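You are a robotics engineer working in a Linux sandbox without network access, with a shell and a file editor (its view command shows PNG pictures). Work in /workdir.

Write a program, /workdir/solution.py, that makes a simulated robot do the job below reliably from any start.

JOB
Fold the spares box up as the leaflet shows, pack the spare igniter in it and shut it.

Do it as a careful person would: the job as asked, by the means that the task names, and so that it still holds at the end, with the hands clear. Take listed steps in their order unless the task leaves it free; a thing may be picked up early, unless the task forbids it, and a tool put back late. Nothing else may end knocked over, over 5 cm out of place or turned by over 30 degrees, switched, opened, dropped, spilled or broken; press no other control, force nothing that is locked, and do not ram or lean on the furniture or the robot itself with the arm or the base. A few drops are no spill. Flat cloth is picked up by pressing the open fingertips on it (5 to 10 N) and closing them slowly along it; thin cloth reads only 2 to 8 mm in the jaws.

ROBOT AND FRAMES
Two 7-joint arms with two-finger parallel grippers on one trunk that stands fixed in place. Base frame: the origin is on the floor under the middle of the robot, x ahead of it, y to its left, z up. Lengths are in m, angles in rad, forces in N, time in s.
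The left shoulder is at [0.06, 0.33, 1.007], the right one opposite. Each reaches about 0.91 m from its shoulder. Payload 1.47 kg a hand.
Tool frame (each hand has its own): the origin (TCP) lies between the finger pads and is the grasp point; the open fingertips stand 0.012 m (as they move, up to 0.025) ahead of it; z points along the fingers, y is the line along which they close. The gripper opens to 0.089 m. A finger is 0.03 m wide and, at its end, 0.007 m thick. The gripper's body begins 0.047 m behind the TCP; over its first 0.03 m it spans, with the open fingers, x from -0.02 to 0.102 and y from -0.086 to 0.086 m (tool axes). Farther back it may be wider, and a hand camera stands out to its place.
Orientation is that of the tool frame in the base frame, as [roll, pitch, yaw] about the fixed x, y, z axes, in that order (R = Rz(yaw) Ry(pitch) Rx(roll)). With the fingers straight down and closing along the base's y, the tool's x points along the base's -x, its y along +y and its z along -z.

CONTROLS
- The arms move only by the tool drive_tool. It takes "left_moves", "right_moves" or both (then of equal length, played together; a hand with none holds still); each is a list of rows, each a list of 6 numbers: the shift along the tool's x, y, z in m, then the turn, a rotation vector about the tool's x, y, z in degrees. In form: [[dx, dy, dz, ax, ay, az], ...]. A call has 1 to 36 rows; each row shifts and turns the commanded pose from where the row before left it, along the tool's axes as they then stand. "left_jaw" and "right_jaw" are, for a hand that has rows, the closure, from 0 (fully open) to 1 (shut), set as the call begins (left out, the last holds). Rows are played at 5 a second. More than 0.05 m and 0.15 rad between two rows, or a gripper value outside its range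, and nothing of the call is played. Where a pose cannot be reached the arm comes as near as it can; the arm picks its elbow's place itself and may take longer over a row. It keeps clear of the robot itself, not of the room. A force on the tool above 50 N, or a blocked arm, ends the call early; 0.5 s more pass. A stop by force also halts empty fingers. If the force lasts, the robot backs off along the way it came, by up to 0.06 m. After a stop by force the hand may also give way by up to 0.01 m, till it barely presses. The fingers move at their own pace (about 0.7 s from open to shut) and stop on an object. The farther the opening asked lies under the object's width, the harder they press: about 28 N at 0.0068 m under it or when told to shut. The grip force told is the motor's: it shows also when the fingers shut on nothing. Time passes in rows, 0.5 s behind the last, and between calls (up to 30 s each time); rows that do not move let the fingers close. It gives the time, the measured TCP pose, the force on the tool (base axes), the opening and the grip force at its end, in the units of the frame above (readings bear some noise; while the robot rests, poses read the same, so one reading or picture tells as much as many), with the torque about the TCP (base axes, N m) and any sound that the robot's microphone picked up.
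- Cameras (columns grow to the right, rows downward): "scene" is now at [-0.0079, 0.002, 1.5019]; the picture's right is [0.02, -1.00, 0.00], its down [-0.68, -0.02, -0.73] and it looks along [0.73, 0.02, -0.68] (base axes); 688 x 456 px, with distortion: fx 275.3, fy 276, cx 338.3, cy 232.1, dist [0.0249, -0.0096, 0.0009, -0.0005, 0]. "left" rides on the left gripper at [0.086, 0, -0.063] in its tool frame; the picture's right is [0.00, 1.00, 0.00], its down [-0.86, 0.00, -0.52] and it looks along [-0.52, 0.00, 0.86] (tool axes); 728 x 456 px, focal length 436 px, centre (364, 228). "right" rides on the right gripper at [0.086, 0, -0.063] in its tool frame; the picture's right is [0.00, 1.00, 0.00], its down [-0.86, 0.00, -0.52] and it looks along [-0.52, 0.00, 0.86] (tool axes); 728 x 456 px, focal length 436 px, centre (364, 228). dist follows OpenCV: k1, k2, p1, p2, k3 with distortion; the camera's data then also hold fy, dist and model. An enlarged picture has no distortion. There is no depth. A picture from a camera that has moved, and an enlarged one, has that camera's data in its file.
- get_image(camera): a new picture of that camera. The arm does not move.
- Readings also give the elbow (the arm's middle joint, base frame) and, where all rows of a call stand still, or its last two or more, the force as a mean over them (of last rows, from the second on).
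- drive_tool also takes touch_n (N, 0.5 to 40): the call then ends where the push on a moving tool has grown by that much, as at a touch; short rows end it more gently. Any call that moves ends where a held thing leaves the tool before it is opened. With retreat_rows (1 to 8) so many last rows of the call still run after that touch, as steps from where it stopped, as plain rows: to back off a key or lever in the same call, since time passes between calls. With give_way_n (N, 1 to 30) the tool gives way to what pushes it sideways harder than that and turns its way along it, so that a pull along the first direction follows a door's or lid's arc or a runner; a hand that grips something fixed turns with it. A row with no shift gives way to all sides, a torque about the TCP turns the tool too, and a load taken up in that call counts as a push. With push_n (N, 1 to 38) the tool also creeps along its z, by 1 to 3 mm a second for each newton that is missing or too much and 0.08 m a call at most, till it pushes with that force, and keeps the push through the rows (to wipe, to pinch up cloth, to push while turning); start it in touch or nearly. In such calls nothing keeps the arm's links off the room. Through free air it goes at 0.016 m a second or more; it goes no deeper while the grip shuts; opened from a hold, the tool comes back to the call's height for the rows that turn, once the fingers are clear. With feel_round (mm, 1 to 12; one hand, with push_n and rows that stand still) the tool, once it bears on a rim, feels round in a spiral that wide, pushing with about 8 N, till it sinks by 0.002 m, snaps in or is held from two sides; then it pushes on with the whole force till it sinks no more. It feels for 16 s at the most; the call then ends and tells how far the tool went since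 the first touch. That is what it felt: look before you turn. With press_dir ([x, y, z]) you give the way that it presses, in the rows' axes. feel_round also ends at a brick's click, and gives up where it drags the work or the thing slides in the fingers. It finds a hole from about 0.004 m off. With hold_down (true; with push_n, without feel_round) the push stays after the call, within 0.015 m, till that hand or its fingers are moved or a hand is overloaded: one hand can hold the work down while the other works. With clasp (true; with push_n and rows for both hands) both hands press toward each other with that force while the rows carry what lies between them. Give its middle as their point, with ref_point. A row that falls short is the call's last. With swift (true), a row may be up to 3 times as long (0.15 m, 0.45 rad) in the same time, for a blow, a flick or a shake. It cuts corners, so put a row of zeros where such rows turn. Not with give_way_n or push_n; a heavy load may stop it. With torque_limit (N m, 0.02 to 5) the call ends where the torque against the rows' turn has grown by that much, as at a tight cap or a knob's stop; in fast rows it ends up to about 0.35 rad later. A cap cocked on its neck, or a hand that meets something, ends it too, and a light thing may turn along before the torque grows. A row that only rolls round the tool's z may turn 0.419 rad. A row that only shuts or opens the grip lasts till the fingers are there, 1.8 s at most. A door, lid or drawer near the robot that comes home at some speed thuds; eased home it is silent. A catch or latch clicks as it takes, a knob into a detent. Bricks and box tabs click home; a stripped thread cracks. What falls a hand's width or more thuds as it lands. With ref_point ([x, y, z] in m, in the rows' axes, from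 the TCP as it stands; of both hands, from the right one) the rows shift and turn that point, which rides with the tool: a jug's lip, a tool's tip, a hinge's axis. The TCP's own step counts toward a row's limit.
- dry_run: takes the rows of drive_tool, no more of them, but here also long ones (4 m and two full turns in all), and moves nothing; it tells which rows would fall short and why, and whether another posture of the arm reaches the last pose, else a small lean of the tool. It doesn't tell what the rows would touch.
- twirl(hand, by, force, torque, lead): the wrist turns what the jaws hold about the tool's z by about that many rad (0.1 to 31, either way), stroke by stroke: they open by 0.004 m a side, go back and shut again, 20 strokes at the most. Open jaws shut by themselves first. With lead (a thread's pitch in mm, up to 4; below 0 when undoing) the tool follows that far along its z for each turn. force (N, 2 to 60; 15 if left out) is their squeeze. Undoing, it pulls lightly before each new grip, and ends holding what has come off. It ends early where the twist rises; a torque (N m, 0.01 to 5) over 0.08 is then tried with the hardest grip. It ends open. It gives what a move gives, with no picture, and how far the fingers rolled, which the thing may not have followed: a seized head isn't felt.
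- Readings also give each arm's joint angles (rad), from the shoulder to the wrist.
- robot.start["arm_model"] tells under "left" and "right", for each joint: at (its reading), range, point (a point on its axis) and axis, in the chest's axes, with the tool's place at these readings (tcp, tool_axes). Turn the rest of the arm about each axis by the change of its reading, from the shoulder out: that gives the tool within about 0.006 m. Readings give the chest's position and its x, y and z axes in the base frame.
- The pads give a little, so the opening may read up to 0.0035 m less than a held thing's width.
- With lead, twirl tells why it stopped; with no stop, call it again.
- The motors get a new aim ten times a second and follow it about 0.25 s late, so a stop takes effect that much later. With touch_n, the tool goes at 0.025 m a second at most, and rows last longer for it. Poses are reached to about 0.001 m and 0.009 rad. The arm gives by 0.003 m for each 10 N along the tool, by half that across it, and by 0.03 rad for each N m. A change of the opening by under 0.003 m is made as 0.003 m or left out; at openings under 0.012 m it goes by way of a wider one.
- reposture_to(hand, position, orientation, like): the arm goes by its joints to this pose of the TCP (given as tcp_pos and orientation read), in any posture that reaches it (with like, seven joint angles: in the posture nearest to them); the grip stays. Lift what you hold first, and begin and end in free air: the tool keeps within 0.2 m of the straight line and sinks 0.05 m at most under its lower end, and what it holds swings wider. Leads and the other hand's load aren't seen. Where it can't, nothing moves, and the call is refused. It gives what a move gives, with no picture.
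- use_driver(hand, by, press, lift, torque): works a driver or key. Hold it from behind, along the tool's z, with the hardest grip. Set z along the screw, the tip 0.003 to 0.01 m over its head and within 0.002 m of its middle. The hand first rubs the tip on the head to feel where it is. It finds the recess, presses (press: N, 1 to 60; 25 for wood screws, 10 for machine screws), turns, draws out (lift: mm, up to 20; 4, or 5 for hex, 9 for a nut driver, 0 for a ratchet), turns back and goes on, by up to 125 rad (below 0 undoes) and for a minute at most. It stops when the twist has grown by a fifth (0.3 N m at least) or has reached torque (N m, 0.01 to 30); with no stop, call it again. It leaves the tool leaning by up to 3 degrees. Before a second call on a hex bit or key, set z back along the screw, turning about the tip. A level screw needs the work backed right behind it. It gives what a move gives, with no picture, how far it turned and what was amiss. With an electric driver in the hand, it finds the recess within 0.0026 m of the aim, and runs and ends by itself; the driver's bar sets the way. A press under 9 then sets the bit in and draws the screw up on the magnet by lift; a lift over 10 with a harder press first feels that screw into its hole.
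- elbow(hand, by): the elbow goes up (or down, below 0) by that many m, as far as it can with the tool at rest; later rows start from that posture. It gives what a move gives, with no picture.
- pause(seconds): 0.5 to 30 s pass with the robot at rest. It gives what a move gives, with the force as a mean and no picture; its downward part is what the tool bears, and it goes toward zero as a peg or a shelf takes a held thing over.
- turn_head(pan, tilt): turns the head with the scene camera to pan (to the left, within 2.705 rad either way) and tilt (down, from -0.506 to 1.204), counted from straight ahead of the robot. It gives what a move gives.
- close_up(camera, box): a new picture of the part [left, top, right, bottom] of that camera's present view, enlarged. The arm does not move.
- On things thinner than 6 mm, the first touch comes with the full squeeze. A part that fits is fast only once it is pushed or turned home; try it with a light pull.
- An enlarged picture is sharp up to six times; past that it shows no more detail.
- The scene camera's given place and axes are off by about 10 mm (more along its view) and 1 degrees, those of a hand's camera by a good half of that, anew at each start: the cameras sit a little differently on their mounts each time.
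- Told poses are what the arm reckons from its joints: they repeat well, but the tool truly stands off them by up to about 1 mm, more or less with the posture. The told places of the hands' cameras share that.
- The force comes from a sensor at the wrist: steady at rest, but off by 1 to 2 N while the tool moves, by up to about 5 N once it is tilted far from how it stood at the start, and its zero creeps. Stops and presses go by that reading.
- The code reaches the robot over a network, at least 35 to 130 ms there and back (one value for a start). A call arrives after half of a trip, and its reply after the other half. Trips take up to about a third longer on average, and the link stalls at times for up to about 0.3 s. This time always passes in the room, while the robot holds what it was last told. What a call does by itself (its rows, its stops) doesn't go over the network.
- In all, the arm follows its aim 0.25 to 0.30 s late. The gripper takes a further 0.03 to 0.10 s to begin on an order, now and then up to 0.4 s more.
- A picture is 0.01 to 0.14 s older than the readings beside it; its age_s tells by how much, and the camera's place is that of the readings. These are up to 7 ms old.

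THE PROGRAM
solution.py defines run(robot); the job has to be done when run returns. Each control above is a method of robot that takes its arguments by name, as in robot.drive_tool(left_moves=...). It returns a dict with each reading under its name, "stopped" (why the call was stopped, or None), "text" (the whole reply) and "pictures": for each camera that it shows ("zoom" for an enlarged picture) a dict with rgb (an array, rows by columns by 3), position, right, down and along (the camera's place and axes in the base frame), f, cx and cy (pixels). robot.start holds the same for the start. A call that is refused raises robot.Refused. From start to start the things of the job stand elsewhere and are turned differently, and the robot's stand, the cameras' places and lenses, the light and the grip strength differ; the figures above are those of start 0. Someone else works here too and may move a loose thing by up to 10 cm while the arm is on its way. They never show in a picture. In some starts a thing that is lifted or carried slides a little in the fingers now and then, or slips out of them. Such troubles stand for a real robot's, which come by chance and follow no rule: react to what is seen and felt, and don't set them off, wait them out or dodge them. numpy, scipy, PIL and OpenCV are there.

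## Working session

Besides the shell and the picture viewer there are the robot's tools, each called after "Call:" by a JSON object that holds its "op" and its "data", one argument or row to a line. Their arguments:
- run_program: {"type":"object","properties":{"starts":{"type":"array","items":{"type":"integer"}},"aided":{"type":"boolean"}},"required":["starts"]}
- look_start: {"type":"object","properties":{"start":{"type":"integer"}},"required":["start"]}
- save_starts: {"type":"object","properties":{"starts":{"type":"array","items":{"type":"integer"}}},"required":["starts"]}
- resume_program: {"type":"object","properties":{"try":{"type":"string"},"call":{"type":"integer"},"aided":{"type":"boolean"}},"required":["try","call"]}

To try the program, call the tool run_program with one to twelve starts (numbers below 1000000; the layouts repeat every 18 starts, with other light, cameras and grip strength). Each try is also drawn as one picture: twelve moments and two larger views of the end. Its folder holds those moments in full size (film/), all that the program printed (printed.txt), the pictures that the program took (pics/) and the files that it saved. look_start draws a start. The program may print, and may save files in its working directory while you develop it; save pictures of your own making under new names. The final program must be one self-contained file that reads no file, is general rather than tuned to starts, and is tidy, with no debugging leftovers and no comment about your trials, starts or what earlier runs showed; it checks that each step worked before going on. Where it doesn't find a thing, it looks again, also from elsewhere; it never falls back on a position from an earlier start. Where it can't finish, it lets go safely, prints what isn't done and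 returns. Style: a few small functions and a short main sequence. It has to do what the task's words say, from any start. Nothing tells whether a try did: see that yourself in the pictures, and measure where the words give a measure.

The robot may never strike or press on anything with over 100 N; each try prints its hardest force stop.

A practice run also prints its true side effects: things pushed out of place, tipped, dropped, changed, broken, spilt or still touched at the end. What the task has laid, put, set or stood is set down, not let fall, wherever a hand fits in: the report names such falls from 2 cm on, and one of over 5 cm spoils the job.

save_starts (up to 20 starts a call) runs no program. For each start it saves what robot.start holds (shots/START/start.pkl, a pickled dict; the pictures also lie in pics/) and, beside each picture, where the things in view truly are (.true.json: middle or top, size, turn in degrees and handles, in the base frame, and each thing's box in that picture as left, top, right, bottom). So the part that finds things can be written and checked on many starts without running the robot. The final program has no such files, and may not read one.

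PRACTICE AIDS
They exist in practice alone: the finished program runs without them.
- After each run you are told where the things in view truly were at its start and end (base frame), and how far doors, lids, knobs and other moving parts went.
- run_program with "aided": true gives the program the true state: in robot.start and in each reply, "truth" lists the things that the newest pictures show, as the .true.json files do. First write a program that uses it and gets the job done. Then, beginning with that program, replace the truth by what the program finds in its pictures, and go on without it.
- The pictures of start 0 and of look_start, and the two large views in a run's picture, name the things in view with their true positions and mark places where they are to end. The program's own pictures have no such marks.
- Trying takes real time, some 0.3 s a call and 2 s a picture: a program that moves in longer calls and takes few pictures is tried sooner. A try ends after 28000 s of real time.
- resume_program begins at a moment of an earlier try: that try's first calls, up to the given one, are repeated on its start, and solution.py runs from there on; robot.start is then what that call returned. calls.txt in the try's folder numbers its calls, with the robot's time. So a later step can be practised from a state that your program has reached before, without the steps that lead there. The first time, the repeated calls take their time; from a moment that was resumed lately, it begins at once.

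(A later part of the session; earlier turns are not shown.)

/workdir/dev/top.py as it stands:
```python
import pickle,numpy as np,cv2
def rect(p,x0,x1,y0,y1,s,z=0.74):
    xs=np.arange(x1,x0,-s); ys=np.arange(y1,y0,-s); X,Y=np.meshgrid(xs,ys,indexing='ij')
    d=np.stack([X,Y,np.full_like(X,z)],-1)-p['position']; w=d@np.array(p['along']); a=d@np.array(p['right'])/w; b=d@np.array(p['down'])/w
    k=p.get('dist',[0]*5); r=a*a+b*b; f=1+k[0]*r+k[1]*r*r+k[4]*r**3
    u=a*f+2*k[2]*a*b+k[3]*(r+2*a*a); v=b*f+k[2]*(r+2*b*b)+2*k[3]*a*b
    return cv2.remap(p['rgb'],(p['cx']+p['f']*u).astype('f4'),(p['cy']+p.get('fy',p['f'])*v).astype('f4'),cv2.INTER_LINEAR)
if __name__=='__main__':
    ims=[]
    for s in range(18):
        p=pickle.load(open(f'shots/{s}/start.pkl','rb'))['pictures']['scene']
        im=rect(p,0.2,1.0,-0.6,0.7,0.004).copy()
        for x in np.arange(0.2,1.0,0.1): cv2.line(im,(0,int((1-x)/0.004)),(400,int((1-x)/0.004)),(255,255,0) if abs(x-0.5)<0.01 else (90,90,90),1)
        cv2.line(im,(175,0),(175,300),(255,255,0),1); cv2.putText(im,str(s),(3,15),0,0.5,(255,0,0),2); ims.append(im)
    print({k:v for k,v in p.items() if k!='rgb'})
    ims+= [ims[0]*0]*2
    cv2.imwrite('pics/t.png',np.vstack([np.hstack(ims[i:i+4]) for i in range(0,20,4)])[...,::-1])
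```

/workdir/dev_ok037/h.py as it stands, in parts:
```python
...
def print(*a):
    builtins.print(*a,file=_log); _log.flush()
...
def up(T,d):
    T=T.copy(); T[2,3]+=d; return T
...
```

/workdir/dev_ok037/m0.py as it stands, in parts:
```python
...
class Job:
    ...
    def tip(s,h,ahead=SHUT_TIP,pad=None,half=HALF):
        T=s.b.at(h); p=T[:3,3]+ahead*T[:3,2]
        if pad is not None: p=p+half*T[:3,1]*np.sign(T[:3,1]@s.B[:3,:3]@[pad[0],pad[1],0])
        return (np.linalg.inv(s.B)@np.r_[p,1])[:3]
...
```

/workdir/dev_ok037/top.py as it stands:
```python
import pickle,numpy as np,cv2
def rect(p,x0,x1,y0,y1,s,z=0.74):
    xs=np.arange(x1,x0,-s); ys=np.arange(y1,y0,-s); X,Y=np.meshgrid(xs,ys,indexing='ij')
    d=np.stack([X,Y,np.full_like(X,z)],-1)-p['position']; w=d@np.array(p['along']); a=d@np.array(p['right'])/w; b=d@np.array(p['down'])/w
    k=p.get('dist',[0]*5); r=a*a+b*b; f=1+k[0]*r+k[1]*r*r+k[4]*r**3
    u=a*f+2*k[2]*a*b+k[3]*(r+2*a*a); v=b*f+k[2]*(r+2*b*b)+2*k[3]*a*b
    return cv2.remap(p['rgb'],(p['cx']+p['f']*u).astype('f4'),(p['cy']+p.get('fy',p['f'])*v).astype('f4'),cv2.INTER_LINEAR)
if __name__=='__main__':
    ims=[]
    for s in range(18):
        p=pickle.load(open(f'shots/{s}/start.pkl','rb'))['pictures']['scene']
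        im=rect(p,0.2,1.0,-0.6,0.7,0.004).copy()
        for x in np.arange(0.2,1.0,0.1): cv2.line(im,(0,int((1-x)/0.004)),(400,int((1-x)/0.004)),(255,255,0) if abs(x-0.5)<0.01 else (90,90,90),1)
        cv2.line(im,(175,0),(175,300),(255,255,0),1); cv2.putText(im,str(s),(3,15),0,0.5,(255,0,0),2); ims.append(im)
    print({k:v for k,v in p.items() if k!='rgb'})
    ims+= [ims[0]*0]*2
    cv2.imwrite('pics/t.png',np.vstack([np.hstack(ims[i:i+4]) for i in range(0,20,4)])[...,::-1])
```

View /workdir/start0/pics/000_scene.png

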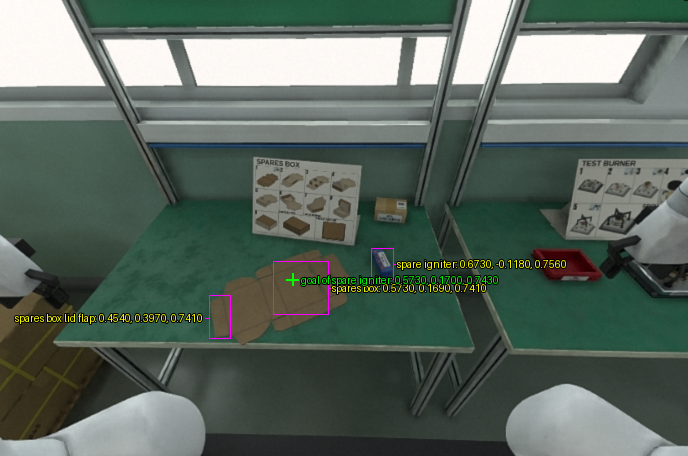

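```bash
cd /workdir && python3 dev/top.py && cat > dev/t4.py <<'E'
import pickle,numpy as np,cv2,json,sys
sys.path.insert(0,'dev'); from top import rect
for s in range(18):
    st=pickle.load(open(f'shots/{s}/start.pkl','rb')); p=st['pictures']['scene']
    t={a['name']:a for a in json.load(open(f'shots/{s}/pics/000_scene.true.json'))['things']}
    out=[s]
    for k in('spares box','spare igniter'):
        if k not in t: out.append(None); continue
        c=t[k]['centre']; im=rect(p,c[0]-.04,c[0]+.04,c[1]-.04,c[1]+.04,.002,c[2]).reshape(-1,3).astype(float)
        if k=='spare igniter': im=im[np.argsort(im[:,0]+im[:,1]-2*im[:,2])[:200]]
        out+=[np.median(im,0).astype(int),c[:2],t[k]['yaw']]
    im=rect(p,.5,.7,.3,.45,.004).reshape(-1,3); out.append(np.median(im,0).astype(int))
    print(*out)
E
python3 dev/t4.py; cat runs/037_start8/pics/*zoom.json | head -c 1500; ls runs/037_start8/pics
```

```text
{'position': array([-2.0600e-02, -1.0000e-04,  1.4841e+00]), 'right': array([-5.e-04, -1.e+00,  0.e+00]), 'down': array([-8.135e-01,  4.000e-04, -5.815e-01]), 'along': array([ 5.815e-01, -3.000e-04, -8.135e-01]), 'f': 276.7, 'cx': 338.3, 'cy': 232.1, 'fy': 277.4, 'dist': array([ 0.0249, -0.0096,  0.0009, -0.0005,  0.    ]), 'model': 'radial', 'age_s': 0.107}
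0 [92 80 58] [0.573, 0.169] 28.0 [42 62 86] [0.673, -0.118] 15.0 [47 82 65]
1 [157 135 104] [0.529, 0.178] 47.0 [ 38  81 158] [0.689, -0.119] 58.0 [ 77 131 108]
2 [124 103  76] [0.428, -0.006] -55.0 [ 50  77 132] [0.444, -0.241] -78.0 [ 58 100  81]
3 [109  96  70] [0.478, 0.163] -164.0 [ 32  58 103] [0.663, -0.305] -169.0 [53 92 74]
4 [119 102  74] [0.537, 0.276] -21.0 [ 54  75 125] [0.544, -0.068] 88.0 [110  95  70]
5 [86 75 58] [0.609, 0.18] 39.0 [23 41 74] [0.657, -0.078] 35.0 [44 76 62]
6 [107  91  66] [0.509, 0.024] -22.0 [ 41  62 102] [0.65, -0.214] -124.0 [52 93 75]
7 [112  93  67] [0.625, 0.215] -1.0 [32 54 91] [0.646, -0.096] -153.0 [114  95  70]
8 [145 127  94] [0.561, 0.11] 14.0 [ 42  79 138] [0.523, -0.232] -156.0 [ 73 125  99]
9 [126 107  76] [0.553, -0.073] 172.0 [ 43  67 115] [0.783, -0.293] -72.0 [ 62 109  85]
10 [131 110  80] [0.597, 0.236] -177.0 [ 36  68 126] [0.487, -0.064] 72.0 [120 109  82]
11 [120 103  79] [0.449, 0.187] 171.0 [21 48 98] [0.648, -0.221] -129.0 [50 90 74]
12 [133 118  89] [0.568, 0.255] -15.0 [ 51  77 125] [0.706, -0.016] -33.0 [123 110  84]
13 [112  97  70] [0.587, 0.013] 34.0 [ 30  56 103] [0.67, -0.255] 36.0 [ 56 101  80]
14 [96 83 58] [0.648, 0.087] -12.0 [ 58  72 104] [0.554, -0.134] 6.0 [58 92 73]
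15 [132 110  84] [0.394, 0.003] -40.0 [30 53 95] [0.506, -0.19] -64.0 [53 88 72]
16 [159 141 106] [0.541, 0.136] 160.0 [ 71  97 158] [0.653, -0.193] 31.0 [ 72 133 109]
17 [149 124  87] [0.492, 0.19] -14.0 [ 65  87 133] [0.579, -0.12] 29.0 [128 109  80]
{"position": [-0.0231, -0.0152, 1.4829], "right": [-0.1888, -0.982, 0.0], "down": [-0.8074, 0.1552, -0.5692], "along": [0.5589, -0.1075, -0.8222], "f": 1980.1, "cx": 683.1, "cy": 217.0, "age_s": 0.036}{"position": [-0.0231, -0.0152, 1.4829], "right": [-0.1888, -0.982, 0.0], "down": [-0.8074, 0.1552, -0.5692], "along": [0.5589, -0.1075, -0.8222], "f": 1980.1, "cx": 683.1, "cy": 217.0, "age_s": 0.039}334_scene.json
334_scene.png
335_zoom.json
335_zoom.png
349_scene.json
349_scene.png
350_zoom.json
350_zoom.png
```

View /workdir/pics/t.png

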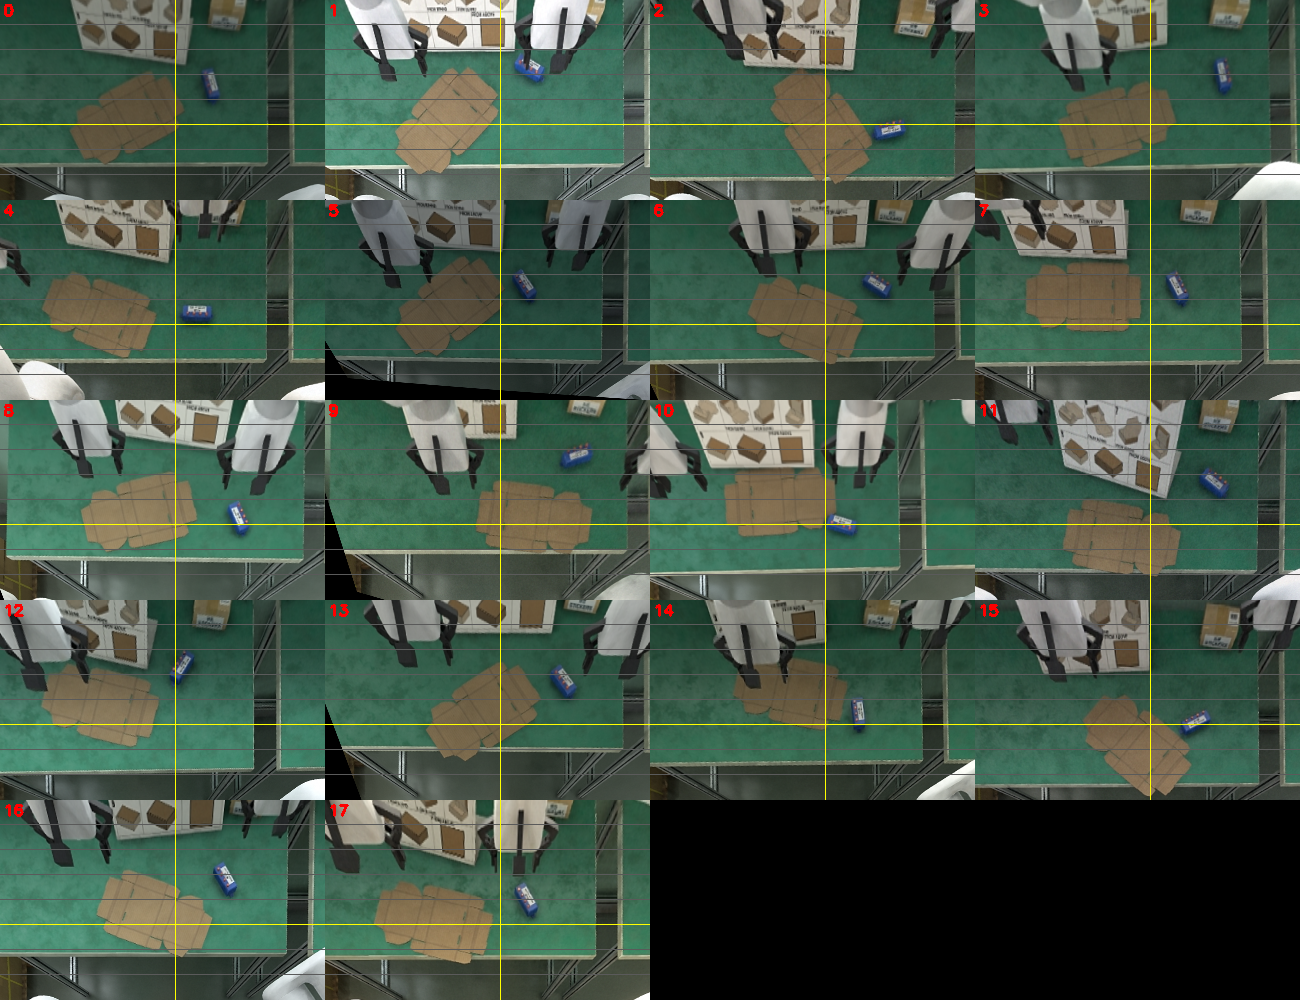

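```bash
cd /workdir && cut -c1-170 runs/022_start8/log.txt | grep -v ': touch$' | head -60; cat runs/022_start8/solution.py | tail -12; python3 -c "
from PIL import Image; print(Image.open('runs/037_start8/pics/335_zoom.png').size)"; grep -n close_up runs/037_start8/calls.txt | head -2; ls -la --time-style=full-iso runs/022_start8 | head
```

```text
repost right [ 0.7   0.7  -0.22  1.57  0.46  0.87  1.57]
repost left [ 0.44  0.24 -0.41  2.32  0.53  0.61  1.42]
STOP stopped in row 7 (right hand): the force on the tool changed by as much as was asked; the commanded pose now lies on the row's line, as far along as the tool got
STOP stopped in row 7 (left hand): the force on the tool changed by as much as was asked; the commanded pose now lies on the row's line, as far along as the tool got
== MARK dragged t 25.7  | [0.497, 0.038, 0.742] 2.0 0
STOP stopped in row 7 (right hand): the force on the tool changed by as much as was asked; the commanded pose now lies on the row's line, as far along as the tool got
STOP stopped in row 7 (left hand): the force on the tool changed by as much as was asked; the commanded pose now lies on the row's line, as far along as the tool got
== MARK dragged t 40.3  | [0.487, 0.04, 0.742] 0.0 0
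STOP stopped in row 10 (right hand): the force on the tool changed by as much as was asked; the commanded pose now lies on the row's line, as far along as the tool got
z0 -0.006169873415068694
STOP stopped in row 8 (left hand): the force on the tool changed by as much as was asked; the commanded pose now lies on the row's line, as far along as the tool got
hold 3 [-1.1   0.41 22.9 ] [19.17 15.89  8.4 ]
contact [-131.27  -14.     -7.84] | fF [-10.73  -2.6    4.6 ] fL [ 1.5   0.39 21.1 ] |  | [0.489, 0.04, 0.741] 1.0 0
pried [-116.55  -15.07   25.13] | fF [-10.03  -2.71   4.5 ] fL [ 5.1  -0.25 19.2 ] | LS=43 | [0.491, 0.04, 0.741] 1.0 0
rest | fF [ 0.2 -0.  -0.1] fL [ 4.8  -0.15 19.6 ] | LS=18 | [0.491, 0.04, 0.741] 1.0 0
hinge 0.08126080166747222
30 | fF [-2.29  0.92 -1.5 ] fL [ 4.8  -0.05 19.6 ] | LS=36 | [0.491, 0.04, 0.741] 1.0 0
60 | fF [-2.68  1.73 -1.1 ] fL [ 4.9  -0.15 19.4 ] | LS=62 | [0.491, 0.04, 0.741] 1.0 0
95 | fF [-3.18  1.83  1.3 ] fL [ 4.7  -0.34 19.6 ] | LS=96 | [0.491, 0.04, 0.741] 1.0 0
135 | fF [-4.99  1.45  2.4 ] fL [ 4.9  -0.45 19.2 ] | lbe=-1 lfe=-1 LS=135 | [0.491, 0.04, 0.741] 1.0 0
141 | fF [-7.5  -0.33  4.7 ] fL [ 4.89 -0.65 19.  ] | lbe=-8 lfe=-8 LS=139 | [0.491, 0.04, 0.741] 1.0 0
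held | fF [-6.2  -0.44  3.9 ] fL [ 5.1  -0.15 19.3 ] | lbe=-11 lfe=-11 LS=140 | [0.491, 0.04, 0.741] 2.0 0
released | fF [-0.  -0.2  0.2] fL [ 4.8  -0.25 19.4 ] | lbe=-1 lfe=-1 LS=83 | [0.491, 0.04, 0.741] 2.0 0
== MARK near t 99.2 lbe=-1 lfe=-1 LS=83 | [0.488, 0.041, 0.741] 2.0 0
STOP stopped in row 9 (right hand): the force on the tool changed by as much as was asked; the commanded pose now lies on the row's line, as far along as the tool got
z0 0.0008302011493058759
STOP stopped in row 7 (left hand): the force on the tool changed by as much as was asked; the commanded pose now lies on the row's line, as far along as the tool got
hold 2 [-4.57  1.02 23.  ] [-20.82  16.45   8.47]
contact [133.81 -15.16   1.03] | fF [10.62  0.61  0.2 ] fL [-5.18  0.84 23.5 ] | lbe=-1 lfe=-1 LS=83 | [0.489, 0.04, 0.741] 1.0 0
pried [118.48 -16.53  34.33] | fF [ 7.54 -2.21  2.3 ] fL [-5.58  0.65 23.4 ] | lbe=-1 lfe=-1 RS=45 LS=83 | [0.488, 0.04, 0.741] 1.0 0
rest | fF [ 0.1  0.1 -0.2] fL [-5.29  0.54 23.2 ] | lbe=-1 lfe=-1 RS=19 LS=83 | [0.488, 0.04, 0.741] 1.0 0
hinge 0.08520469749298386
30 | fF [ 3.3   0.11 -0.9 ] fL [-5.49  0.45 23.4 ] | lbe=-1 lfe=-1 RS=37 LS=83 | [0.488, 0.04, 0.741] 1.0 0
60 | fF [ 3.34  1.51 -1.3 ] fL [-4.98  0.64 23.2 ] | lbe=-1 lfe=-1 RS=62 LS=83 | [0.488, 0.04, 0.741] 1.0 0
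95 | fF [ 3.34  1.51 -1.  ] fL [-4.69  0.33 22.8 ] | lbe=-1 lfe=-1 RS=96 LS=83 | [0.488, 0.04, 0.741] 1.0 0
135 | fF [3.52 0.5  0.7 ] fL [-4.7   0.13 22.8 ] | lbe=-1 lfe=-1 RS=134 LS=83 | [0.488, 0.039, 0.741] 1.0 0
141 | fF [5.33 0.96 2.6 ] fL [-4.6   0.13 22.9 ] | rbe=-2 lbe=-1 rfe=-2 lfe=-1 RS=136 LS=83 | [0.488, 0.039, 0.741] 1.0 0
143 | fF [5.62 0.75 3.  ] fL [-4.7   0.13 22.7 ] | rbe=-4 lbe=-1 rfe=-4 lfe=-1 RS=137 LS=83 | [0.488, 0.039, 0.741] 1.0 0
145 | fF [4.21 0.39 4.6 ] fL [-4.4   0.02 22.8 ] | rbe=-6 lbe=-1 rfe=-6 lfe=-1 RS=138 LS=83 | [0.488, 0.039, 0.741] 1.0 0
147 | fF [6.01 0.34 3.7 ] fL [-4.5   0.12 22.7 ] | rbe=-8 lbe=-1 rfe=-8 lfe=-1 RS=139 LS=83 | [0.488, 0.039, 0.741] 1.0 0
149 | fF [5.01 0.16 5.8 ] fL [-4.6   0.03 22.6 ] | rbe=-11 lbe=-1 rfe=-11 lfe=-1 RS=140 LS=83 | [0.488, 0.039, 0.741] 1.0 0
151 | fF [ 5.4  -0.15  6.3 ] fL [-4.4   0.02 22.9 ] | rbe=-13 lbe=-1 rfe=-13 lfe=-1 RS=141 LS=83 | [0.488, 0.039, 0.741] 1.0 0
held | fF [ 4.89 -0.33  6.  ] fL [-4.4  -0.08 22.7 ] | rbe=-17 lbe=-1 rfe=-17 lfe=-1 RS=142 LS=83 | [0.488, 0.039, 0.741] 1.0 0
released | fF [ 0.19 -0.31 -0.6 ] fL [-4.21 -0.29 22.5 ] | rbe=-5 lbe=-1 rfe=-5 lfe=-1 RS=85 LS=83 | [0.488, 0.039, 0.741] 1.0 0
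== MARK far t 159.4 rbe=-5 lbe=-1 rfe=-5 lfe=-1 RS=85 LS=83 | [0.487, 0.04, 0.741] 1.0 0
STOP stopped in row 8 (right hand): the force on the tool changed by as much as was asked; the commanded pose now lies on the row's line, as far along as the tool got
hold 5 [ 0.41  1.   11.  ] [ -0.64 -15.37   8.9 ]
ear -1 100 | fF [ 4.04 -8.33 14.2 ] fL [-7.   14.05  7.8 ] | BW=-11 LID=8 rbe=-5 lbe=21 rfe=-5 lfe=-4 RS=84 LS=122 FW=3 WT=1 | [0.502, 0.025, 0.745] -7.0 3
STOP stopped in row 3 (right hand): the force on the tool passed its limit at 50 N (the readings are from after the stop); the commanded pose is now the measured one
ear -1 148 | fF [-0.1 -0.5 -0.3] fL [0.3 0.1 0.5] | rbe=-5 lbe=8 rfe=-5 lfe=-1 RS=84 LS=94 FW=1 WT=1 | [0.521, 0.017, 0.742] -11.0 0
free | fF [-0.3 -0.5  0.3] fL [0.5 0.5 0.3] | rbe=-5 lbe=7 rfe=-5 lfe=-1 RS=84 LS=83 FW=1 WT=1 | [0.53, 0.011, 0.742] -10.0 0
ear 1 100 | fF [-0.2 -0.6  0. ] fL [0.1 0.2 0.7] | rbe=-5 lbe=7 rfe=-5 lfe=-1 RS=84 LS=83 FW=1 WT=1 | [0.53, 0.011, 0.742] -10.0 0
ear 1 148 | fF [-0.1 -0.5  0. ] fL [0.1 0.3 0.5] | rbe=-5 lbe=7 rfe=-5 lfe=-1 RS=84 LS=83 FW=1 WT=1 | [0.53, 0.011, 0.742] -10.0 0
free | fF [-0.21 -0.8   0.  ] fL [0.4 0.2 0.3] | rbe=-5 lbe=7 lfe=-1 RS=84 LS=83 FW=1 WT=1 | [0.53, 0.011, 0.742] -10.0 0
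== MARK back ears t 218.7 rbe=-5 lbe=7 rfe=-5 lfe=-1 RS=84 LS=83 FW=1 WT=1 | [0.53, 0.011, 0.742] -10.0 0
STOP stopped in row 8 (left hand): the force on the tool changed by as much as was asked; the commanded pose now lies on the row's line, as far along as the tool got
hold 2 [-1.14  0.1  11.3 ] [-0.06 16.3   8.65]
ear -1 100 | fF [-5.08 -7.92  3.  ] fL [ 4.2   4.92 10.1 ] | LID=1 rbe=-5 lbe=6 rfe=-5 lfe=14 RS=84 LS=107 FW=-3 WT=1 IW=2 | [0.554, 0.026, 0.743] 1.0 1
ear -1 148 | fF [-0.81 -1.16  0.6 ] fL [ 0.87  4.22 10.7 ] | rbe=-5 lbe=6 rfe=-5 RS=84 LS=106 WT=1 IW=1 | [0.561, 0.033, 0.741] 2.0 0
free | fF [-0.1  -0.02 -0.1 ] fL [1.53 2.81 9.7 ] | rbe=-5 lbe=6 rfe=-5 lfe=3 RS=84 LS=83 WT=1 IW=1 | [0.561, 0.032, 0.741] 2.0 0
        j.go(**{push:[arc(s,a) for a in(130,110,90)]+[arc(s,75,0.008),arc(s,75,0.008,0.07)]},step=0.012); j.st('free')
    j.unhold(hk); j.locate(); j.sync()
def run(robot):
    j=Job(robot)
    for i in range(3):
        drag(j,0.485,0.04); j.mark('dragged')
        if np.linalg.norm(j.B[:2,3]-[0.485,0.04])<0.007 and abs(j.B[1,0])<0.04: break
    side(j,-1); j.mark('near')
    side(j,1); j.mark('far')
    ears(j,1); j.mark('back ears')
    ears(j,-1); j.leave(); j.mark('front ears')
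    zoom(j.b,'scene',j.B[:3,3]+[0,0.04,0],0.55)
(688, 452)
249:249 536.1 s close_up
283:283 592.8 s close_up
total 1604
drwxr-xr-x  4 agent agent    4096 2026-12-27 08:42:47.153946524 +0000 .
drwxr-xr-x 38 agent agent    4096 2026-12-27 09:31:52.826054186 +0000 ..
-rw-r--r--  1 agent agent    2589 1970-01-01 00:00:00.000000000 +0000 calls.txt
drwxr-xr-x  2 agent agent    4096 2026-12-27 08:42:47.109946522 +0000 film
-rw-r--r--  1 agent agent 1592212 1970-01-01 00:00:00.000000000 +0000 film.png
-rw-r--r--  1 agent agent    7134 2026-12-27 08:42:37.257946162 +0000 log.txt
drwxr-xr-x  2 agent agent    4096 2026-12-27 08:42:38.384632423 +0000 pics
-rw-r--r--  1 agent agent       0 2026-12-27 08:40:37.248449233 +0000 printed.txt
-rw-r--r--  1 agent agent   19691 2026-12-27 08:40:36.926546562 +0000 solution.py
```

```bash
cd /workdir && cut -c1-150 runs/027_start8/log.txt | grep -v ': touch$' | head -50; cut -c1-150 runs/037_start8/log.txt | grep -v ': touch$' | head -50
```

```text
STOP stopped in row 7 (right hand): the force on the tool changed by as much as was asked; the commanded pose now lies on the row's line, as far along
z0 0.0009303337079175078
STOP stopped in row 10 (left hand): the force on the tool changed by as much as was asked; the commanded pose now lies on the row's line, as far along
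hold 2 [-3.2  2.4 21.6] [ 0.5 21.6  3.4]
contact [  -0.4 -166.7    0.7] | fF [-0.9 -9.4  3.2] fL [-3.1  2.4 21.6] | rbe=86 lbe=87 rfe=86 lfe=85 RS=85 LS=84 | [0.486, 0.041, 0.741] 0.0 0
pried [  -0.  -135.    47.4] | fF [ 0.4 -4.6  2.8] fL [-2.6  4.7 21.5] | WT=52 IW=15 | [0.487, 0.043, 0.741] 0.0 0
rest | fF [ 0.3  0.2 -0.1] fL [-2.9  4.7 22. ] | WT=23 IW=3 | [0.487, 0.043, 0.741] 0.0 0
hinge -0.06348140713887064
20 | fF [-0.4 -0.8 -0.8] fL [-2.4  4.3 21.6] | FW=5 WT=28 IW=5 | [0.487, 0.043, 0.741] 0.0 0
40 | fF [-0.4 -1.5 -1.4] fL [-2.5  4.3 21.3] | FW=14 WT=41 IW=9 | [0.487, 0.043, 0.741] 0.0 0
60 | fF [ 0.6 -2.9  0.3] fL [-2.5  4.3 21.4] | FW=30 WT=49 IW=12 | [0.487, 0.043, 0.741] 0.0 0
80 | fF [ 1.  -2.   1.2] fL [-2.3  4.2 21.2] | FW=55 | [0.487, 0.043, 0.741] 0.0 0
rest | fF [ 0.   0.2 -0.3] fL [-1.9  4.  21.5] | FW=24 WT=25 IW=4 | [0.487, 0.043, 0.741] 0.0 0
opening 0.0476
up | fF [ 0.2 -1.7  0.1] fL [-1.8  3.6 20.9] | FW=64 WT=40 IW=8 | [0.487, 0.042, 0.741] 0.0 0
over 60 | fF [ 0.1 -1.2  0.9] fL [-1.8  3.6 20.8] | rfe=88 lfe=88 FW=80 WT=42 | [0.487, 0.042, 0.741] 0.0 0
over 30 | fF [ 0.5 -0.5  2.9] fL [-1.4  3.4 20.7] | rfe=92 lfe=93 FW=89 WT=52 IW=13 | [0.487, 0.042, 0.741] 0.0 0
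over 0 | fF [-0.3 -0.9  3.5] fL [-1.6  3.6 21. ] | rfe=98 lfe=98 LS=86 FW=91 WT=73 IW=16 | [0.487, 0.042, 0.741] 0.0 0
   CLEAR -0 mm part 5 way 2
down 0.0492 1.7 [  0.3 -42.8  25.4] | fF [0.1 0.3 4.7] fL [-1.1  3.4 20.1] | rfe=93 lfe=93 RS=91 LS=90 WT=98 IW=21 | [0.487, 0.042, 0.741] 0.0 0
   CLEAR -2 mm part 4 way 1
   CLEAR 1 mm part 4 way 1
closer 0.0369 3.1 [  0.9 -47.7  19.8] | fF [-0.2 -3.2  6.7] fL [-1.2  3.4 20.5] | IW=38 | [0.487, 0.042, 0.741] 0.0 0
   CLEAR -1 mm part 4 way 1
low 0.0384 6.0 [  2.6 -46.9  14.5] | fF [-5.2 -6.8 18.4] fL [-0.3  3.3 20.2] |  | [0.487, 0.042, 0.741] 0.0 0
   CLEAR 2 mm part 4 way 1
low2 0.0276 3.3 [  2.5 -52.2   7.2] | fF [ 2.4 -0.8  3.6] fL [-1.3  3.4 20.7] | rfe=90 lfe=90 IW=58 | [0.487, 0.042, 0.741] 0.0 0
== MARK presqueeze t 355.3 BW=0 LID=0 rbe=86 lbe=87 rfe=90 lfe=90 rw=0 lw=0 RS=91 LS=90 FW=90 WT=98 IW=58 | [0.487, 0.042, 0.741] 0.0 0
squeezed 0.0244 20.3 [  2.4 -54.    7.4] | fF [ 1.4 -4.7  4.5] fL [-1.2  3.4 20.6] | WT=93 IW=67 | [0.487, 0.042, 0.741] 0.0 0
null 0.0184 15.9 [  2.5 -57.1   7.8] | fF [ 1.6 -1.6 -0.7] fL [-0.7  1.5 22. ] | RS=88 LS=88 WT=78 IW=91 | [0.487, 0.042, 0.741] 0.0 0
pull [0, 6, 0] 0.0092 19.8 [  2.5 -61.7   7.6] | fF [-1.5  0.2 -1. ] fL [-0.6  1.4 22.2] | WT=71 IW=109 | [0.487, 0.042, 0.741] 0.0 0
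null 0.0092 19.8 [  2.5 -61.7   7.6] | fF [-1.5  0.2 -1. ] fL [-0.6  1.4 22.2] |  | [0.487, 0.042, 0.741] 0.0 0
joints allow a turn about the tool's z of: [3.142, -4.363]
chest position: [-0.0005, -0.0, 1.0071]
chest axes: [[1.0, 0.0, 0.0004], [0.0, 1.0, 0.0], [-0.0004, 0.0, 1.0]]
head pan, tilt: [-0.19, 0.965]
opened | fF [ 0.1  0.4 -0.3] fL [-0.6  1.3 21.9] | WT=78 IW=101 | [0.487, 0.042, 0.741] 0.0 0
free | fF [ 0.3  0.1 -0.5] fL [0.6 0.2 0.6] |  | [0.485, 0.043, 0.741] 0.0 0
== MARK front t 370.8 BW=0 LID=0 rbe=86 lbe=87 rfe=90 lfe=90 rw=0 lw=0 RS=89 LS=89 FW=90 WT=79 IW=100 | [0.485, 0.043, 0.741] 0.0 0
behind | fF [-0.1 -0.5 -0.5] fL [0.6 0.2 0.2] | BW=42 rbe=86 lbe=86 rw=90 lw=92 RS=89 LS=89 flap=55 FW=89 WT=87 IW=92 | [0.483, 0.038, 0.741] 0.0 0
(70, 2, 0.11, 50) | fF [-0.  -0.5 -0.7] fL [0.4 0.6 0.5] | BW=69 LID=4 rbe=88 lbe=88 | [0.483, 0.037, 0.741] 0.0 0
(90, 5, 0.105, 50) | fF [ 0.1 -0.8 -0.5] fL [0.3 1.3 0.3] | BW=88 LID=6 | [0.484, 0.036, 0.742] 0.0 0
(90, 25, 0.092, 52) | fF [-0.  -1.2 -0.6] fL [1.1 1.5 1.5] | BW=90 LID=22 rbe=90 lbe=90 | [0.484, 0.036, 0.741] 0.0 0
(90, 35, 0.086, 52) | fF [-0.1 -0.5 -0.6] fL [0.6 1.3 1.7] | LID=33 | [0.484, 0.036, 0.741] 0.0 0
phi 45 | fF [ 0.1 -0.8 -0.6] fL [0.  1.  2.2] | LID=42 | [0.484, 0.036, 0.741] 0.0 0
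phi 35 | fF [ 0.2 -1.6 -0.7] fL [0.2 2.4 1. ] | LID=51 | [0.484, 0.036, 0.742] 0.0 0
phi 24 | fF [ 0.1 -1.8 -0.6] fL [0.4 1.7 1.2] | LID=63 | [0.484, 0.036, 0.741] 0.0 0
flap 75 [ -0.9 -72.7  80. ] | fF [-0.2 -1.9  0.5] fL [ 0.3  1.7 -0.3] | BW=86 LID=70 flap=72 | [0.483, 0.037, 0.741] 0.0 0
flap 97 [ -0.7 -65.3  74.5] | fF [ 1.2 -3.7  1. ] fL [ 0.2  3.1 -0.7] | LID=72 flap=92 | [0.484, 0.037, 0.741] 0.0 0
phi 22 | fF [ 0.9 -2.7  0.5] fL [-0.2  3.5 -0.7] | LID=74 | [0.484, 0.038, 0.741] 0.0 0
phi 19 | fF [ 1.1 -3.4  0.7] fL [-0.5  3.8 -0.9] | LID=77 | [0.484, 0.038, 0.741] 0.0 0
phi 16 | fF [ 0.4 -3.5  0.7] fL [-0.1  4.1 -1.3] | LID=79 | [0.484, 0.039, 0.742] 0.0 0
F away | fF [ 0.5 -0.1 -0.6] fL [0.4 0.6 0.2] | lfe=90 | [0.484, 0.036, 0.741] 0.0 0
phi 11 | fF [ 0.4 -0.  -0.6] fL [1.3 0.9 2.8] | LID=81 | [0.484, 0.035, 0.741] 0.0 0
phi 7 | fF [ 0.4 -0.  -0.5] fL [0.3 0.8 2.3] | LID=85 | [0.484, 0.035, 0.741] 0.0 0
phi 3 | fF [ 0.5 -0.2 -0.5] fL [0.2 1.5 1.6] | LID=89 flap=90 | [0.484, 0.035, 0.741] 0.0 0
phi 0 | fF [ 0.4 -0.1 -0.8] fL [0.1 0.8 1.7] | LID=91 flap=88 | [0.484, 0.035, 0.741] 0.0 0
phi -2 | fF [ 0.6  0.1 -0.5] fL [-0.1  1.3  2.7] | LID=93 | [0.484, 0.035, 0.741] 0.0 0
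phi -4 | fF [ 0.4 -0.  -0.7] fL [0.8 1.3 2.3] | BW=88 LID=95 flap=85 | [0.484, 0.035, 0.741] 0.0 0
held | fF [ 0.6 -0.  -0.7] fL [1.1 1.7 2.2] |  | [0.484, 0.035, 0.741] 0.0 0
lift 0.004 | fF [ 0.6 -0.1 -0.7] fL [ 0.5  0.8 -0.1] |  | [0.484, 0.035, 0.741] 0.0 0
lift 0.006 | fF [ 0.5 -0.  -0.7] fL [ 0.3  0.8 -0.3] |  | [0.484, 0.035, 0.741] 0.0 0
lift 0.02 | fF [ 0.5 -0.1 -0.6] fL [ 0.3  0.8 -0.1] |  | [0.484, 0.035, 0.741] 0.0 0
free | fF [ 0.4 -0.1 -0.8] fL [0.3 0.6 0. ] |  | [0.484, 0.035, 0.741] 0.0 0
== MARK shut t 620.2 BW=88 LID=95 rbe=90 lbe=90 lfe=90 rw=89 lw=92 RS=90 LS=90 flap=84 FW=89 WT=87 IW=92 | [0.484, 0.035, 0.741] 0.0 0
== MARK later t 646.9 BW=88 LID=95 rbe=90 lbe=90 lfe=90 rw=89 lw=92 RS=90 LS=90 flap=84 FW=89 WT=87 IW=92 | [0.484, 0.035, 0.741] 0.0 0
```

```bash
mkdir -p /workdir/src && cd /workdir && cat > src/a_base.py <<'E'
"""Fold the spares box as the leaflet shows, pack the spare igniter in it and shut it.

Hand poses are given in the box frame: its origin lies under the middle of the box's floor,
Y points to the lid, X away from the robot and Z up. The "fore" hand works from the front
wall's end of the blank and the "aft" hand from the lid's end. If the lid lies to the robot's
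right the frame is mirrored and the hands swap roles. Lengths are in m, angles in degrees.
"""
import cv2
import numpy as np
from scipy import ndimage, optimize, stats
from scipy.spatial.transform import Rotation

CARD = 0.003                    # thickness of the card
WALL = 0.051                    # height of the folded walls
IGNITER_HEIGHT = 0.033
OPEN = 0.0888                   # widest opening of the jaws
SHUT_TIP = 0.025                # from the grasp point to the shut fingertips
REACH = 0.70                    # from a shoulder to an upright hand, seen from above
HOVER = 0.14                    # hands travel this high over the bench
SET_TIME = 12                   # seconds for which a crease is held so that it sets
BENCH_GUESS = 0.75              # first guess of a bench's height, replaced by measurement
UP = np.array([0.0, 0.0, 1.0])


class Trouble(Exception):
    """A step did not go as it should."""


# ---------------------------------------------------------------- geometry

def sin(degrees):
    return np.sin(np.radians(degrees))


def cos(degrees):
    return np.cos(np.radians(degrees))


def unit(vector):
    return np.asarray(vector, float) / np.linalg.norm(vector)


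def pose(position=(0, 0, 0), rotation=np.eye(3)):
    matrix = np.eye(4)
    matrix[:3, :3], matrix[:3, 3] = rotation, position
    return matrix


def shifted(matrix, offset):
    return pose(offset) @ matrix


def turn_about(point, turn):
    """The motion that turns about a point by a rotation vector."""
    rotation = Rotation.from_rotvec(turn, degrees=True).as_matrix()
    return pose(point - rotation @ point, rotation)


def apply(matrix, points):
    return np.asarray(points, float) @ matrix[:3, :3].T + matrix[:3, 3]


def twist(start, end):
    """Shift and rotation vector that lead from one pose to another, in the first one's axes."""
    step = np.linalg.inv(start) @ end
    return step[:3, 3], Rotation.from_matrix(step[:3, :3]).as_rotvec(degrees=True)


def between(start, end, share):
    shift, turn = twist(start, end)
    return start @ pose(share * shift) @ turn_about(np.zeros(3), share * turn)


def tip_length(opening):
    return np.interp(opening, [0.03, 0.05, 0.07, OPEN], [SHUT_TIP, 0.023, 0.019, 0.012])


def tool(tip, lean=(0, 0), camera=(1, 0), opening=0.0):
    """A hand with its fingertips at tip, its wrist leaning toward +X and +Y by lean."""
    z = -unit([*np.tan(np.radians(lean)), 1])
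    y = unit(np.cross(z, [*camera, 0]))
    return pose(tip - tip_length(opening) * z, np.c_[np.cross(y, z), y, z])


def pad(tip, side, lean, camera, opening=OPEN):
    """An open hand with the inner edge of one fingertip, the one toward side, at tip."""
    hand = tool(tip, lean, camera, opening)
    across = hand[:3, 1]
    return shifted(hand, -opening / 2 * across * np.sign(across @ side))


# ---------------------------------------------------------------- the blank

def cut_panels():
    """name: (parent, point on the hinge, outward direction, outline), in mm on the flat blank."""
    def strip(half, start, end):
        return [(half, start), (half, end), (-half, end), (-half, start)]

    def both(half):
        return half + [(-x, y) for x, y in reversed(half)]

    inner = [(83.7, -121), (81.1, -167.5), (65, -167.5), (65, -170.5), (30, -170.5), (30, -167.5)]
    flap = [(77.7, 238), (77, 262), (73.5, 273), (66, 279)]
    wing = [(82, 231), (123, 215.6), (123, 165), (119, 151), (108, 136), (82, 120)]
    panels = {
        "floor": (None, (0, 0), (0, 1), strip(86.5, -66.5, 66.5)),
        "front": ("floor", (0, -66.5), (0, -1), strip(87.8, -66.5, -115)),
        "top": ("front", (0, -115), (0, -1), strip(85.5, -115, -121)),
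        "inner": ("top", (0, -121), (0, -1), both(inner)),
        "back": ("floor", (0, 66.5), (0, 1), strip(87.1, 66.5, 115)),
        "lid": ("back", (0, 115), (0, 1), strip(83.5, 115, 238)),
        "flap": ("lid", (0, 238), (0, 1), both(flap)),
    }
    for s, name in ((-1, "near"), (1, "far")):
        side = [(86.5, -63), (134.5, -63), (134.5, 63), (86.5, 63)]
        panels[f"{name} side"] = ("floor", (86.5 * s, 0), (s, 0), [(s * x, y) for x, y in side])
        panels[f"{name} wing"] = ("lid", (82 * s, 0), (s, 0), [(s * x, y) for x, y in wing])
        for e, end, far in ((-1, "front", 123), (1, "back", 117)):
            ear = [(89.7, 63), (132.7, 63), (132.7, far - 20), (122.6, far), (89.7, far)]
            panels[f"{name} {end} ear"] = (f"{name} side", (0, 63 * e), (0, e),
                                           [(s * x, e * y) for x, y in ear])
    return panels


def along_outline(corners, spacing=7):
    """Points (m) round a panel's lower and upper face."""
    ends = np.array(corners + corners[:1], float)
    ring = np.vstack([np.linspace(a, b, int(np.linalg.norm(b - a) / spacing) + 1, endpoint=False)
                      for a, b in zip(ends, ends[1:])]) / 1000
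    return [np.c_[ring, np.full(len(ring), z)] for z in (0, CARD)]


PANELS = cut_panels()
FACES = {name: along_outline(panel[3]) for name, panel in PANELS.items()}


def folded(angles):
    """How each panel has moved from its place on the flat blank, given the creases' angles."""
    frames = {None: np.eye(4)}
    for name, (parent, point, out, _) in PANELS.items():
        frames[name] = frames[parent]
        if angles.get(name):
            hinge = np.r_[np.array(point) / 1000, CARD / 2]
            turn = angles[name] * np.array([out[1], -out[0], 0])
            frames[name] = frames[parent] @ turn_about(hinge, turn)
    return frames


def box_faces(box, angles):
    frames = folded(angles)
    return [apply(box @ frames[name], face) for name in PANELS for face in FACES[name]]


def nudged(box, x, y, yaw, z=0.0):
    return shifted(turn_about(box[:3, 3], yaw * UP) @ box, [x, y, z])
E
cat > src/b_vision.py <<'E'


# ---------------------------------------------------------------- seeing

MAP_CORNER = np.array([0.1, -0.8])
MAP_CELLS = (1000, 1600)


def to_cells(places):
    return (np.asarray(places)[..., :2] - MAP_CORNER) * 1000


def to_places(cells):
    return np.asarray(cells) / 1000 + MAP_CORNER


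def morph(mask, operation, size):
    return cv2.morphologyEx(mask.astype("u1"), operation, np.ones((size, size), "u1")) > 0


def depth_in(mask):
    return cv2.distanceTransform(mask.astype("u1"), cv2.DIST_L2, cv2.DIST_MASK_PRECISE)


def sample(image, cells):
    return ndimage.map_coordinates(image, np.transpose(cells), order=1, mode="nearest")


class View:
    """A picture laid flat on the bench as a map of 1 mm cells, sorted by colour."""

    def __init__(self, picture, level, correction=np.eye(4)):
        axes = np.c_[picture["right"], picture["down"], picture["along"]]
        camera = correction @ pose(picture["position"], axes)
        self.eye, self.level = camera[:3, 3], level
        lens = np.array([[picture["f"], 0, picture["cx"]], [0, picture["f"], picture["cy"]], [0, 0, 1]])
        grid = np.c_[[0, 0.001, 0], [0.001, 0, 0], np.r_[MAP_CORNER, level] - self.eye]
        flat = cv2.warpPerspective(picture["rgb"], lens @ camera[:3, :3].T @ grid, MAP_CELLS[::-1],
                                   flags=cv2.INTER_LINEAR | cv2.WARP_INVERSE_MAP)
        red, green, blue = cv2.split(cv2.GaussianBlur(flat.astype("f4"), (0, 0), 1))
        self.card = morph((red > green + 1) & (red > 1.25 * blue + 3), cv2.MORPH_CLOSE, 7)
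        self.mat = morph((green > 1.25 * red + 2) & (green > 1.05 * blue), cv2.MORPH_OPEN, 5) & ~self.card
        self.blue = (blue > 1.25 * green + 4) & (blue > 1.5 * red)
        other = morph(~self.card & ~self.mat, cv2.MORPH_OPEN, 5)
        self.plain = ~morph(other, cv2.MORPH_DILATE, 7)
        self.outside = cv2.GaussianBlur(depth_in(~self.card) - depth_in(~self.mat), (0, 0), 1.2)

    def cells(self, points):
        """Where points in space show on the map."""
        rays = points - self.eye
        return to_cells(self.eye + rays * (self.level - self.eye[2]) / rays[..., 2:])

    def point(self, cell, height):
        """The point at that height over the bench that shows in a cell."""
        ray = np.r_[to_places(cell), self.level] - self.eye
        return self.eye + ray * (1 + height / ray[2])

    def shape(self, faces):
        mask = np.zeros(MAP_CELLS, "u1")
        for face in faces:
            cv2.fillPoly(mask, [np.round(self.cells(face)[:, ::-1] * 16).astype("i4")], 1, shift=4)
        return morph(mask, cv2.MORPH_CLOSE, 7)

    def rim(self, faces):
        """Which of the faces' points lie on their outline and are not hidden."""
        edge = ~morph(self.shape(faces), cv2.MORPH_ERODE, 3) & self.plain
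        cells = np.clip(np.round(self.cells(np.vstack(faces))), 0, np.array(MAP_CELLS) - 1).astype(int)
        return edge[cells[:, 0], cells[:, 1]]

    def agreement(self, faces):
        """Card less mat under the faces, in square mm."""
        shape = self.shape(faces)
        return np.count_nonzero(shape & self.card) - np.count_nonzero(shape & self.mat)

    def misses(self, faces):
        """How far (mm) the faces' outline lies from the card's, point by point."""
        return sample(self.outside, self.cells(np.vstack(faces)[self.rim(faces)]))


def fit_outline(views, faces_of, spread):
    """The changes, each about as large as its spread, that lay a model on the card in all views."""
    change = np.zeros(len(spread))
    for tolerance in (8, 4, 2, 1.5):
        rims = [view.rim(faces) for view, faces in zip(views, faces_of(change * spread))]

        def errors(change):
            miss = np.hstack([sample(view.outside, view.cells(np.vstack(faces)[rim]))
                              for view, faces, rim in zip(views, faces_of(change * spread), rims)])
            return np.r_[np.sign(miss) * tolerance * np.sqrt(np.log1p((miss / tolerance) ** 2)), 3 * change]

        change = optimize.least_squares(errors, change, ftol=1e-3, max_nfev=12).x
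    return change * spread


def search_box(view, box, angles, turns):
    """The box's rough place anywhere on the map, trying it turned by each of turns."""
    def coarse(mask):
        return cv2.resize(mask.astype("f4"), None, fx=0.25, fy=0.25, interpolation=cv2.INTER_AREA)

    evidence = coarse(view.card) - coarse(view.mat)
    found = []
    for turn in turns:
        trial = nudged(box, 0, 0, turn)
        shape = coarse(view.shape(box_faces(trial, angles)))
        left, top, width, height = cv2.boundingRect((shape > 0).astype("u1"))
        score = cv2.filter2D(evidence, -1, shape[top:top + height, left:left + width],
                             anchor=(0, 0), borderType=cv2.BORDER_CONSTANT)
        row, column = np.unravel_index(score.argmax(), score.shape)
        found.append((score.max(), shifted(trial, [0.004 * (row - top), 0.004 * (column - left), 0])))
    return max(found, key=lambda entry: entry[0])[1]


def fit_box(view, box, angles, rise=0.0):
    """The box's place and the angles of its bent creases, refined, and the share of outline that fits."""
    names = [name for name in angles if angles[name]]

    def state(change):
        return nudged(box, *change[:4]), {name: angles[name] + by for name, by in zip(names, change[4:])}

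    spread = np.r_[0.02, 0.02, 5, rise, [6] * len(names)]
    box, angles = state(fit_outline([view], lambda change: [box_faces(*state(change))], spread))
    miss = view.misses(box_faces(box, angles))
    return box, angles, np.count_nonzero(np.abs(miss) < 3) / max(len(miss), 80)
E
cat > dev/off.py <<'E'
import pickle,json,time,sys,glob
for f in sorted(glob.glob('/workdir/src/[a-d]_*.py')): exec(open(f).read())
np.set_printoptions(precision=1,suppress=True,linewidth=170)
def undist(p):
    if 'dist' not in p: return p
    K=np.array([[p['f'],0,p['cx']],[0,p['fy'],p['cy']],[0,0,1]]); K2=K.copy(); K2[1,1]=p['f']; K2[:2]*=2
    m=cv2.initUndistortRectifyMap(K,np.array(p['dist']),None,K2,(1376,912),cv2.CV_32FC1)
    return dict(p,rgb=cv2.remap(p['rgb'],*m,cv2.INTER_CUBIC),f=2*p['f'],cx=2*p['cx'],cy=2*p['cy'])
def loadpic(f):
    p=json.load(open(f.replace('.png','.json'))); p['rgb']=cv2.imread(f)[...,::-1].copy(); return undist(p)
def shot(s):
    return undist(pickle.load(open(f'/workdir/shots/{s}/start.pkl','rb'))['pictures']['scene']),{a['name']:a for a in json.load(open(f'/workdir/shots/{s}/pics/000_scene.true.json'))['things']}
def yaw_of(B): return np.degrees(np.arctan2(-B[0,1],B[1,1]))
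def draw(v,faces=None,c=None,r=(250,350),z=1):
    im=np.zeros(MAP_CELLS+(3,),'u1'); im[v.card]=(60,100,140); im[v.mat]=(40,90,30); im[v.blue]=(255,60,0); im[~v.plain]//=2
    if faces is not None:
        P=v.cells(np.vstack(faces)[v.rim(faces)])
        if c is None: c=P.mean(0)
        for q in P: cv2.circle(im,(int(round(q[1])),int(round(q[0]))),1,(255,255,255),-1)
    if c is not None:
        im=cv2.getRectSubPix(im,(2*r[1],2*r[0]),(float(int(c[1]))+.5,float(int(c[0]))+.5))
    return cv2.resize(im[::-1,::-1],None,fx=z,fy=z,interpolation=cv2.INTER_AREA)
def mont(ims,cols):
    ims=ims+[ims[0]*0]*(-len(ims)%cols)
    cv2.imwrite('/workdir/pics/t.png',np.vstack([np.hstack(ims[i:i+cols]) for i in range(0,len(ims),cols)]))
E
cat > dev/t5.py <<'E'
exec(open('dev/off.py').read()); ims=[]
for s in range(18):
    p,t=shot(s); t0=time.time(); v=View(p,BENCH_GUESS); t1=time.time()
    B=search_box(v,pose([0.55,0,BENCH_GUESS]),{},range(0,360,4)); t2=time.time()
    B,a,q=fit_box(v,B,{},0.05); t3=time.time(); b=t['spares box']
    print(s,(B[:3,3]-b['centre'])*1000,'yaw %.1f q %.2f'%((yaw_of(B)-b['yaw']+180)%360-180,q),np.array([t1-t0,t2-t1,t3-t2]))
    ims.append(draw(v,box_faces(B,{}),c=(450,800),r=(400,700),z=0.25))
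mont(ims,4)
E
python3 dev/t5.py
```

```text
0 [-15.5 -18.2 -10.3] yaw -0.8 q 0.75 [0.1 0.9 0.1]
1 [20.4  4.4  1.7] yaw 0.7 q 0.81 [0.2 0.9 0.1]
2 [12.9 -3.9 19.5] yaw -0.4 q 0.79 [0.1 0.9 0.1]
3 [15.7 20.5 -3.4] yaw 1.7 q 0.75 [0.1 0.8 0.1]
4 [ -0.9 -14.2  -9.2] yaw -0.1 q 0.61 [0.1 0.7 0.1]
5 [  6.1 -13.8 -15.1] yaw -0.6 q 0.83 [0.1 0.8 0.1]
6 [  3.8   7.2 -12.6] yaw 0.5 q 0.80 [0.1 0.8 0.1]
7 [-21.5  -6.7  11. ] yaw 0.4 q 0.73 [0.1 0.8 0.1]
8 [  7.1 -14.6  -9.4] yaw -1.0 q 0.70 [0.1 0.8 0.1]
9 [-19.8  -6.9  -1.1] yaw 0.1 q 0.76 [0.1 0.9 0.1]
10 [  9.9   2.3 -18. ] yaw 1.3 q 0.85 [0.1 0.9 0.1]
11 [  1.4 -20.1   4.5] yaw -0.9 q 0.77 [0.1 0.9 0.1]
12 [ 0.3 -7.2  2.2] yaw 0.7 q 0.81 [0.1 0.9 0.1]
13 [-12.5  12.8   4.3] yaw -0.5 q 0.90 [0.1 0.9 0.1]
14 [ -6.9   3.5 -14.3] yaw 0.4 q 0.81 [0.1 0.8 0.1]
15 [-4.5 12.5 -2.6] yaw -0.3 q 0.78 [0.1 0.9 0.1]
16 [ 28.6  -1.1 -13.9] yaw 0.1 q 0.83 [0.1 0.9 0.1]
17 [ 3.2 20.8  9.5] yaw 0.1 q 0.68 [0.1 0.8 0.1]
```

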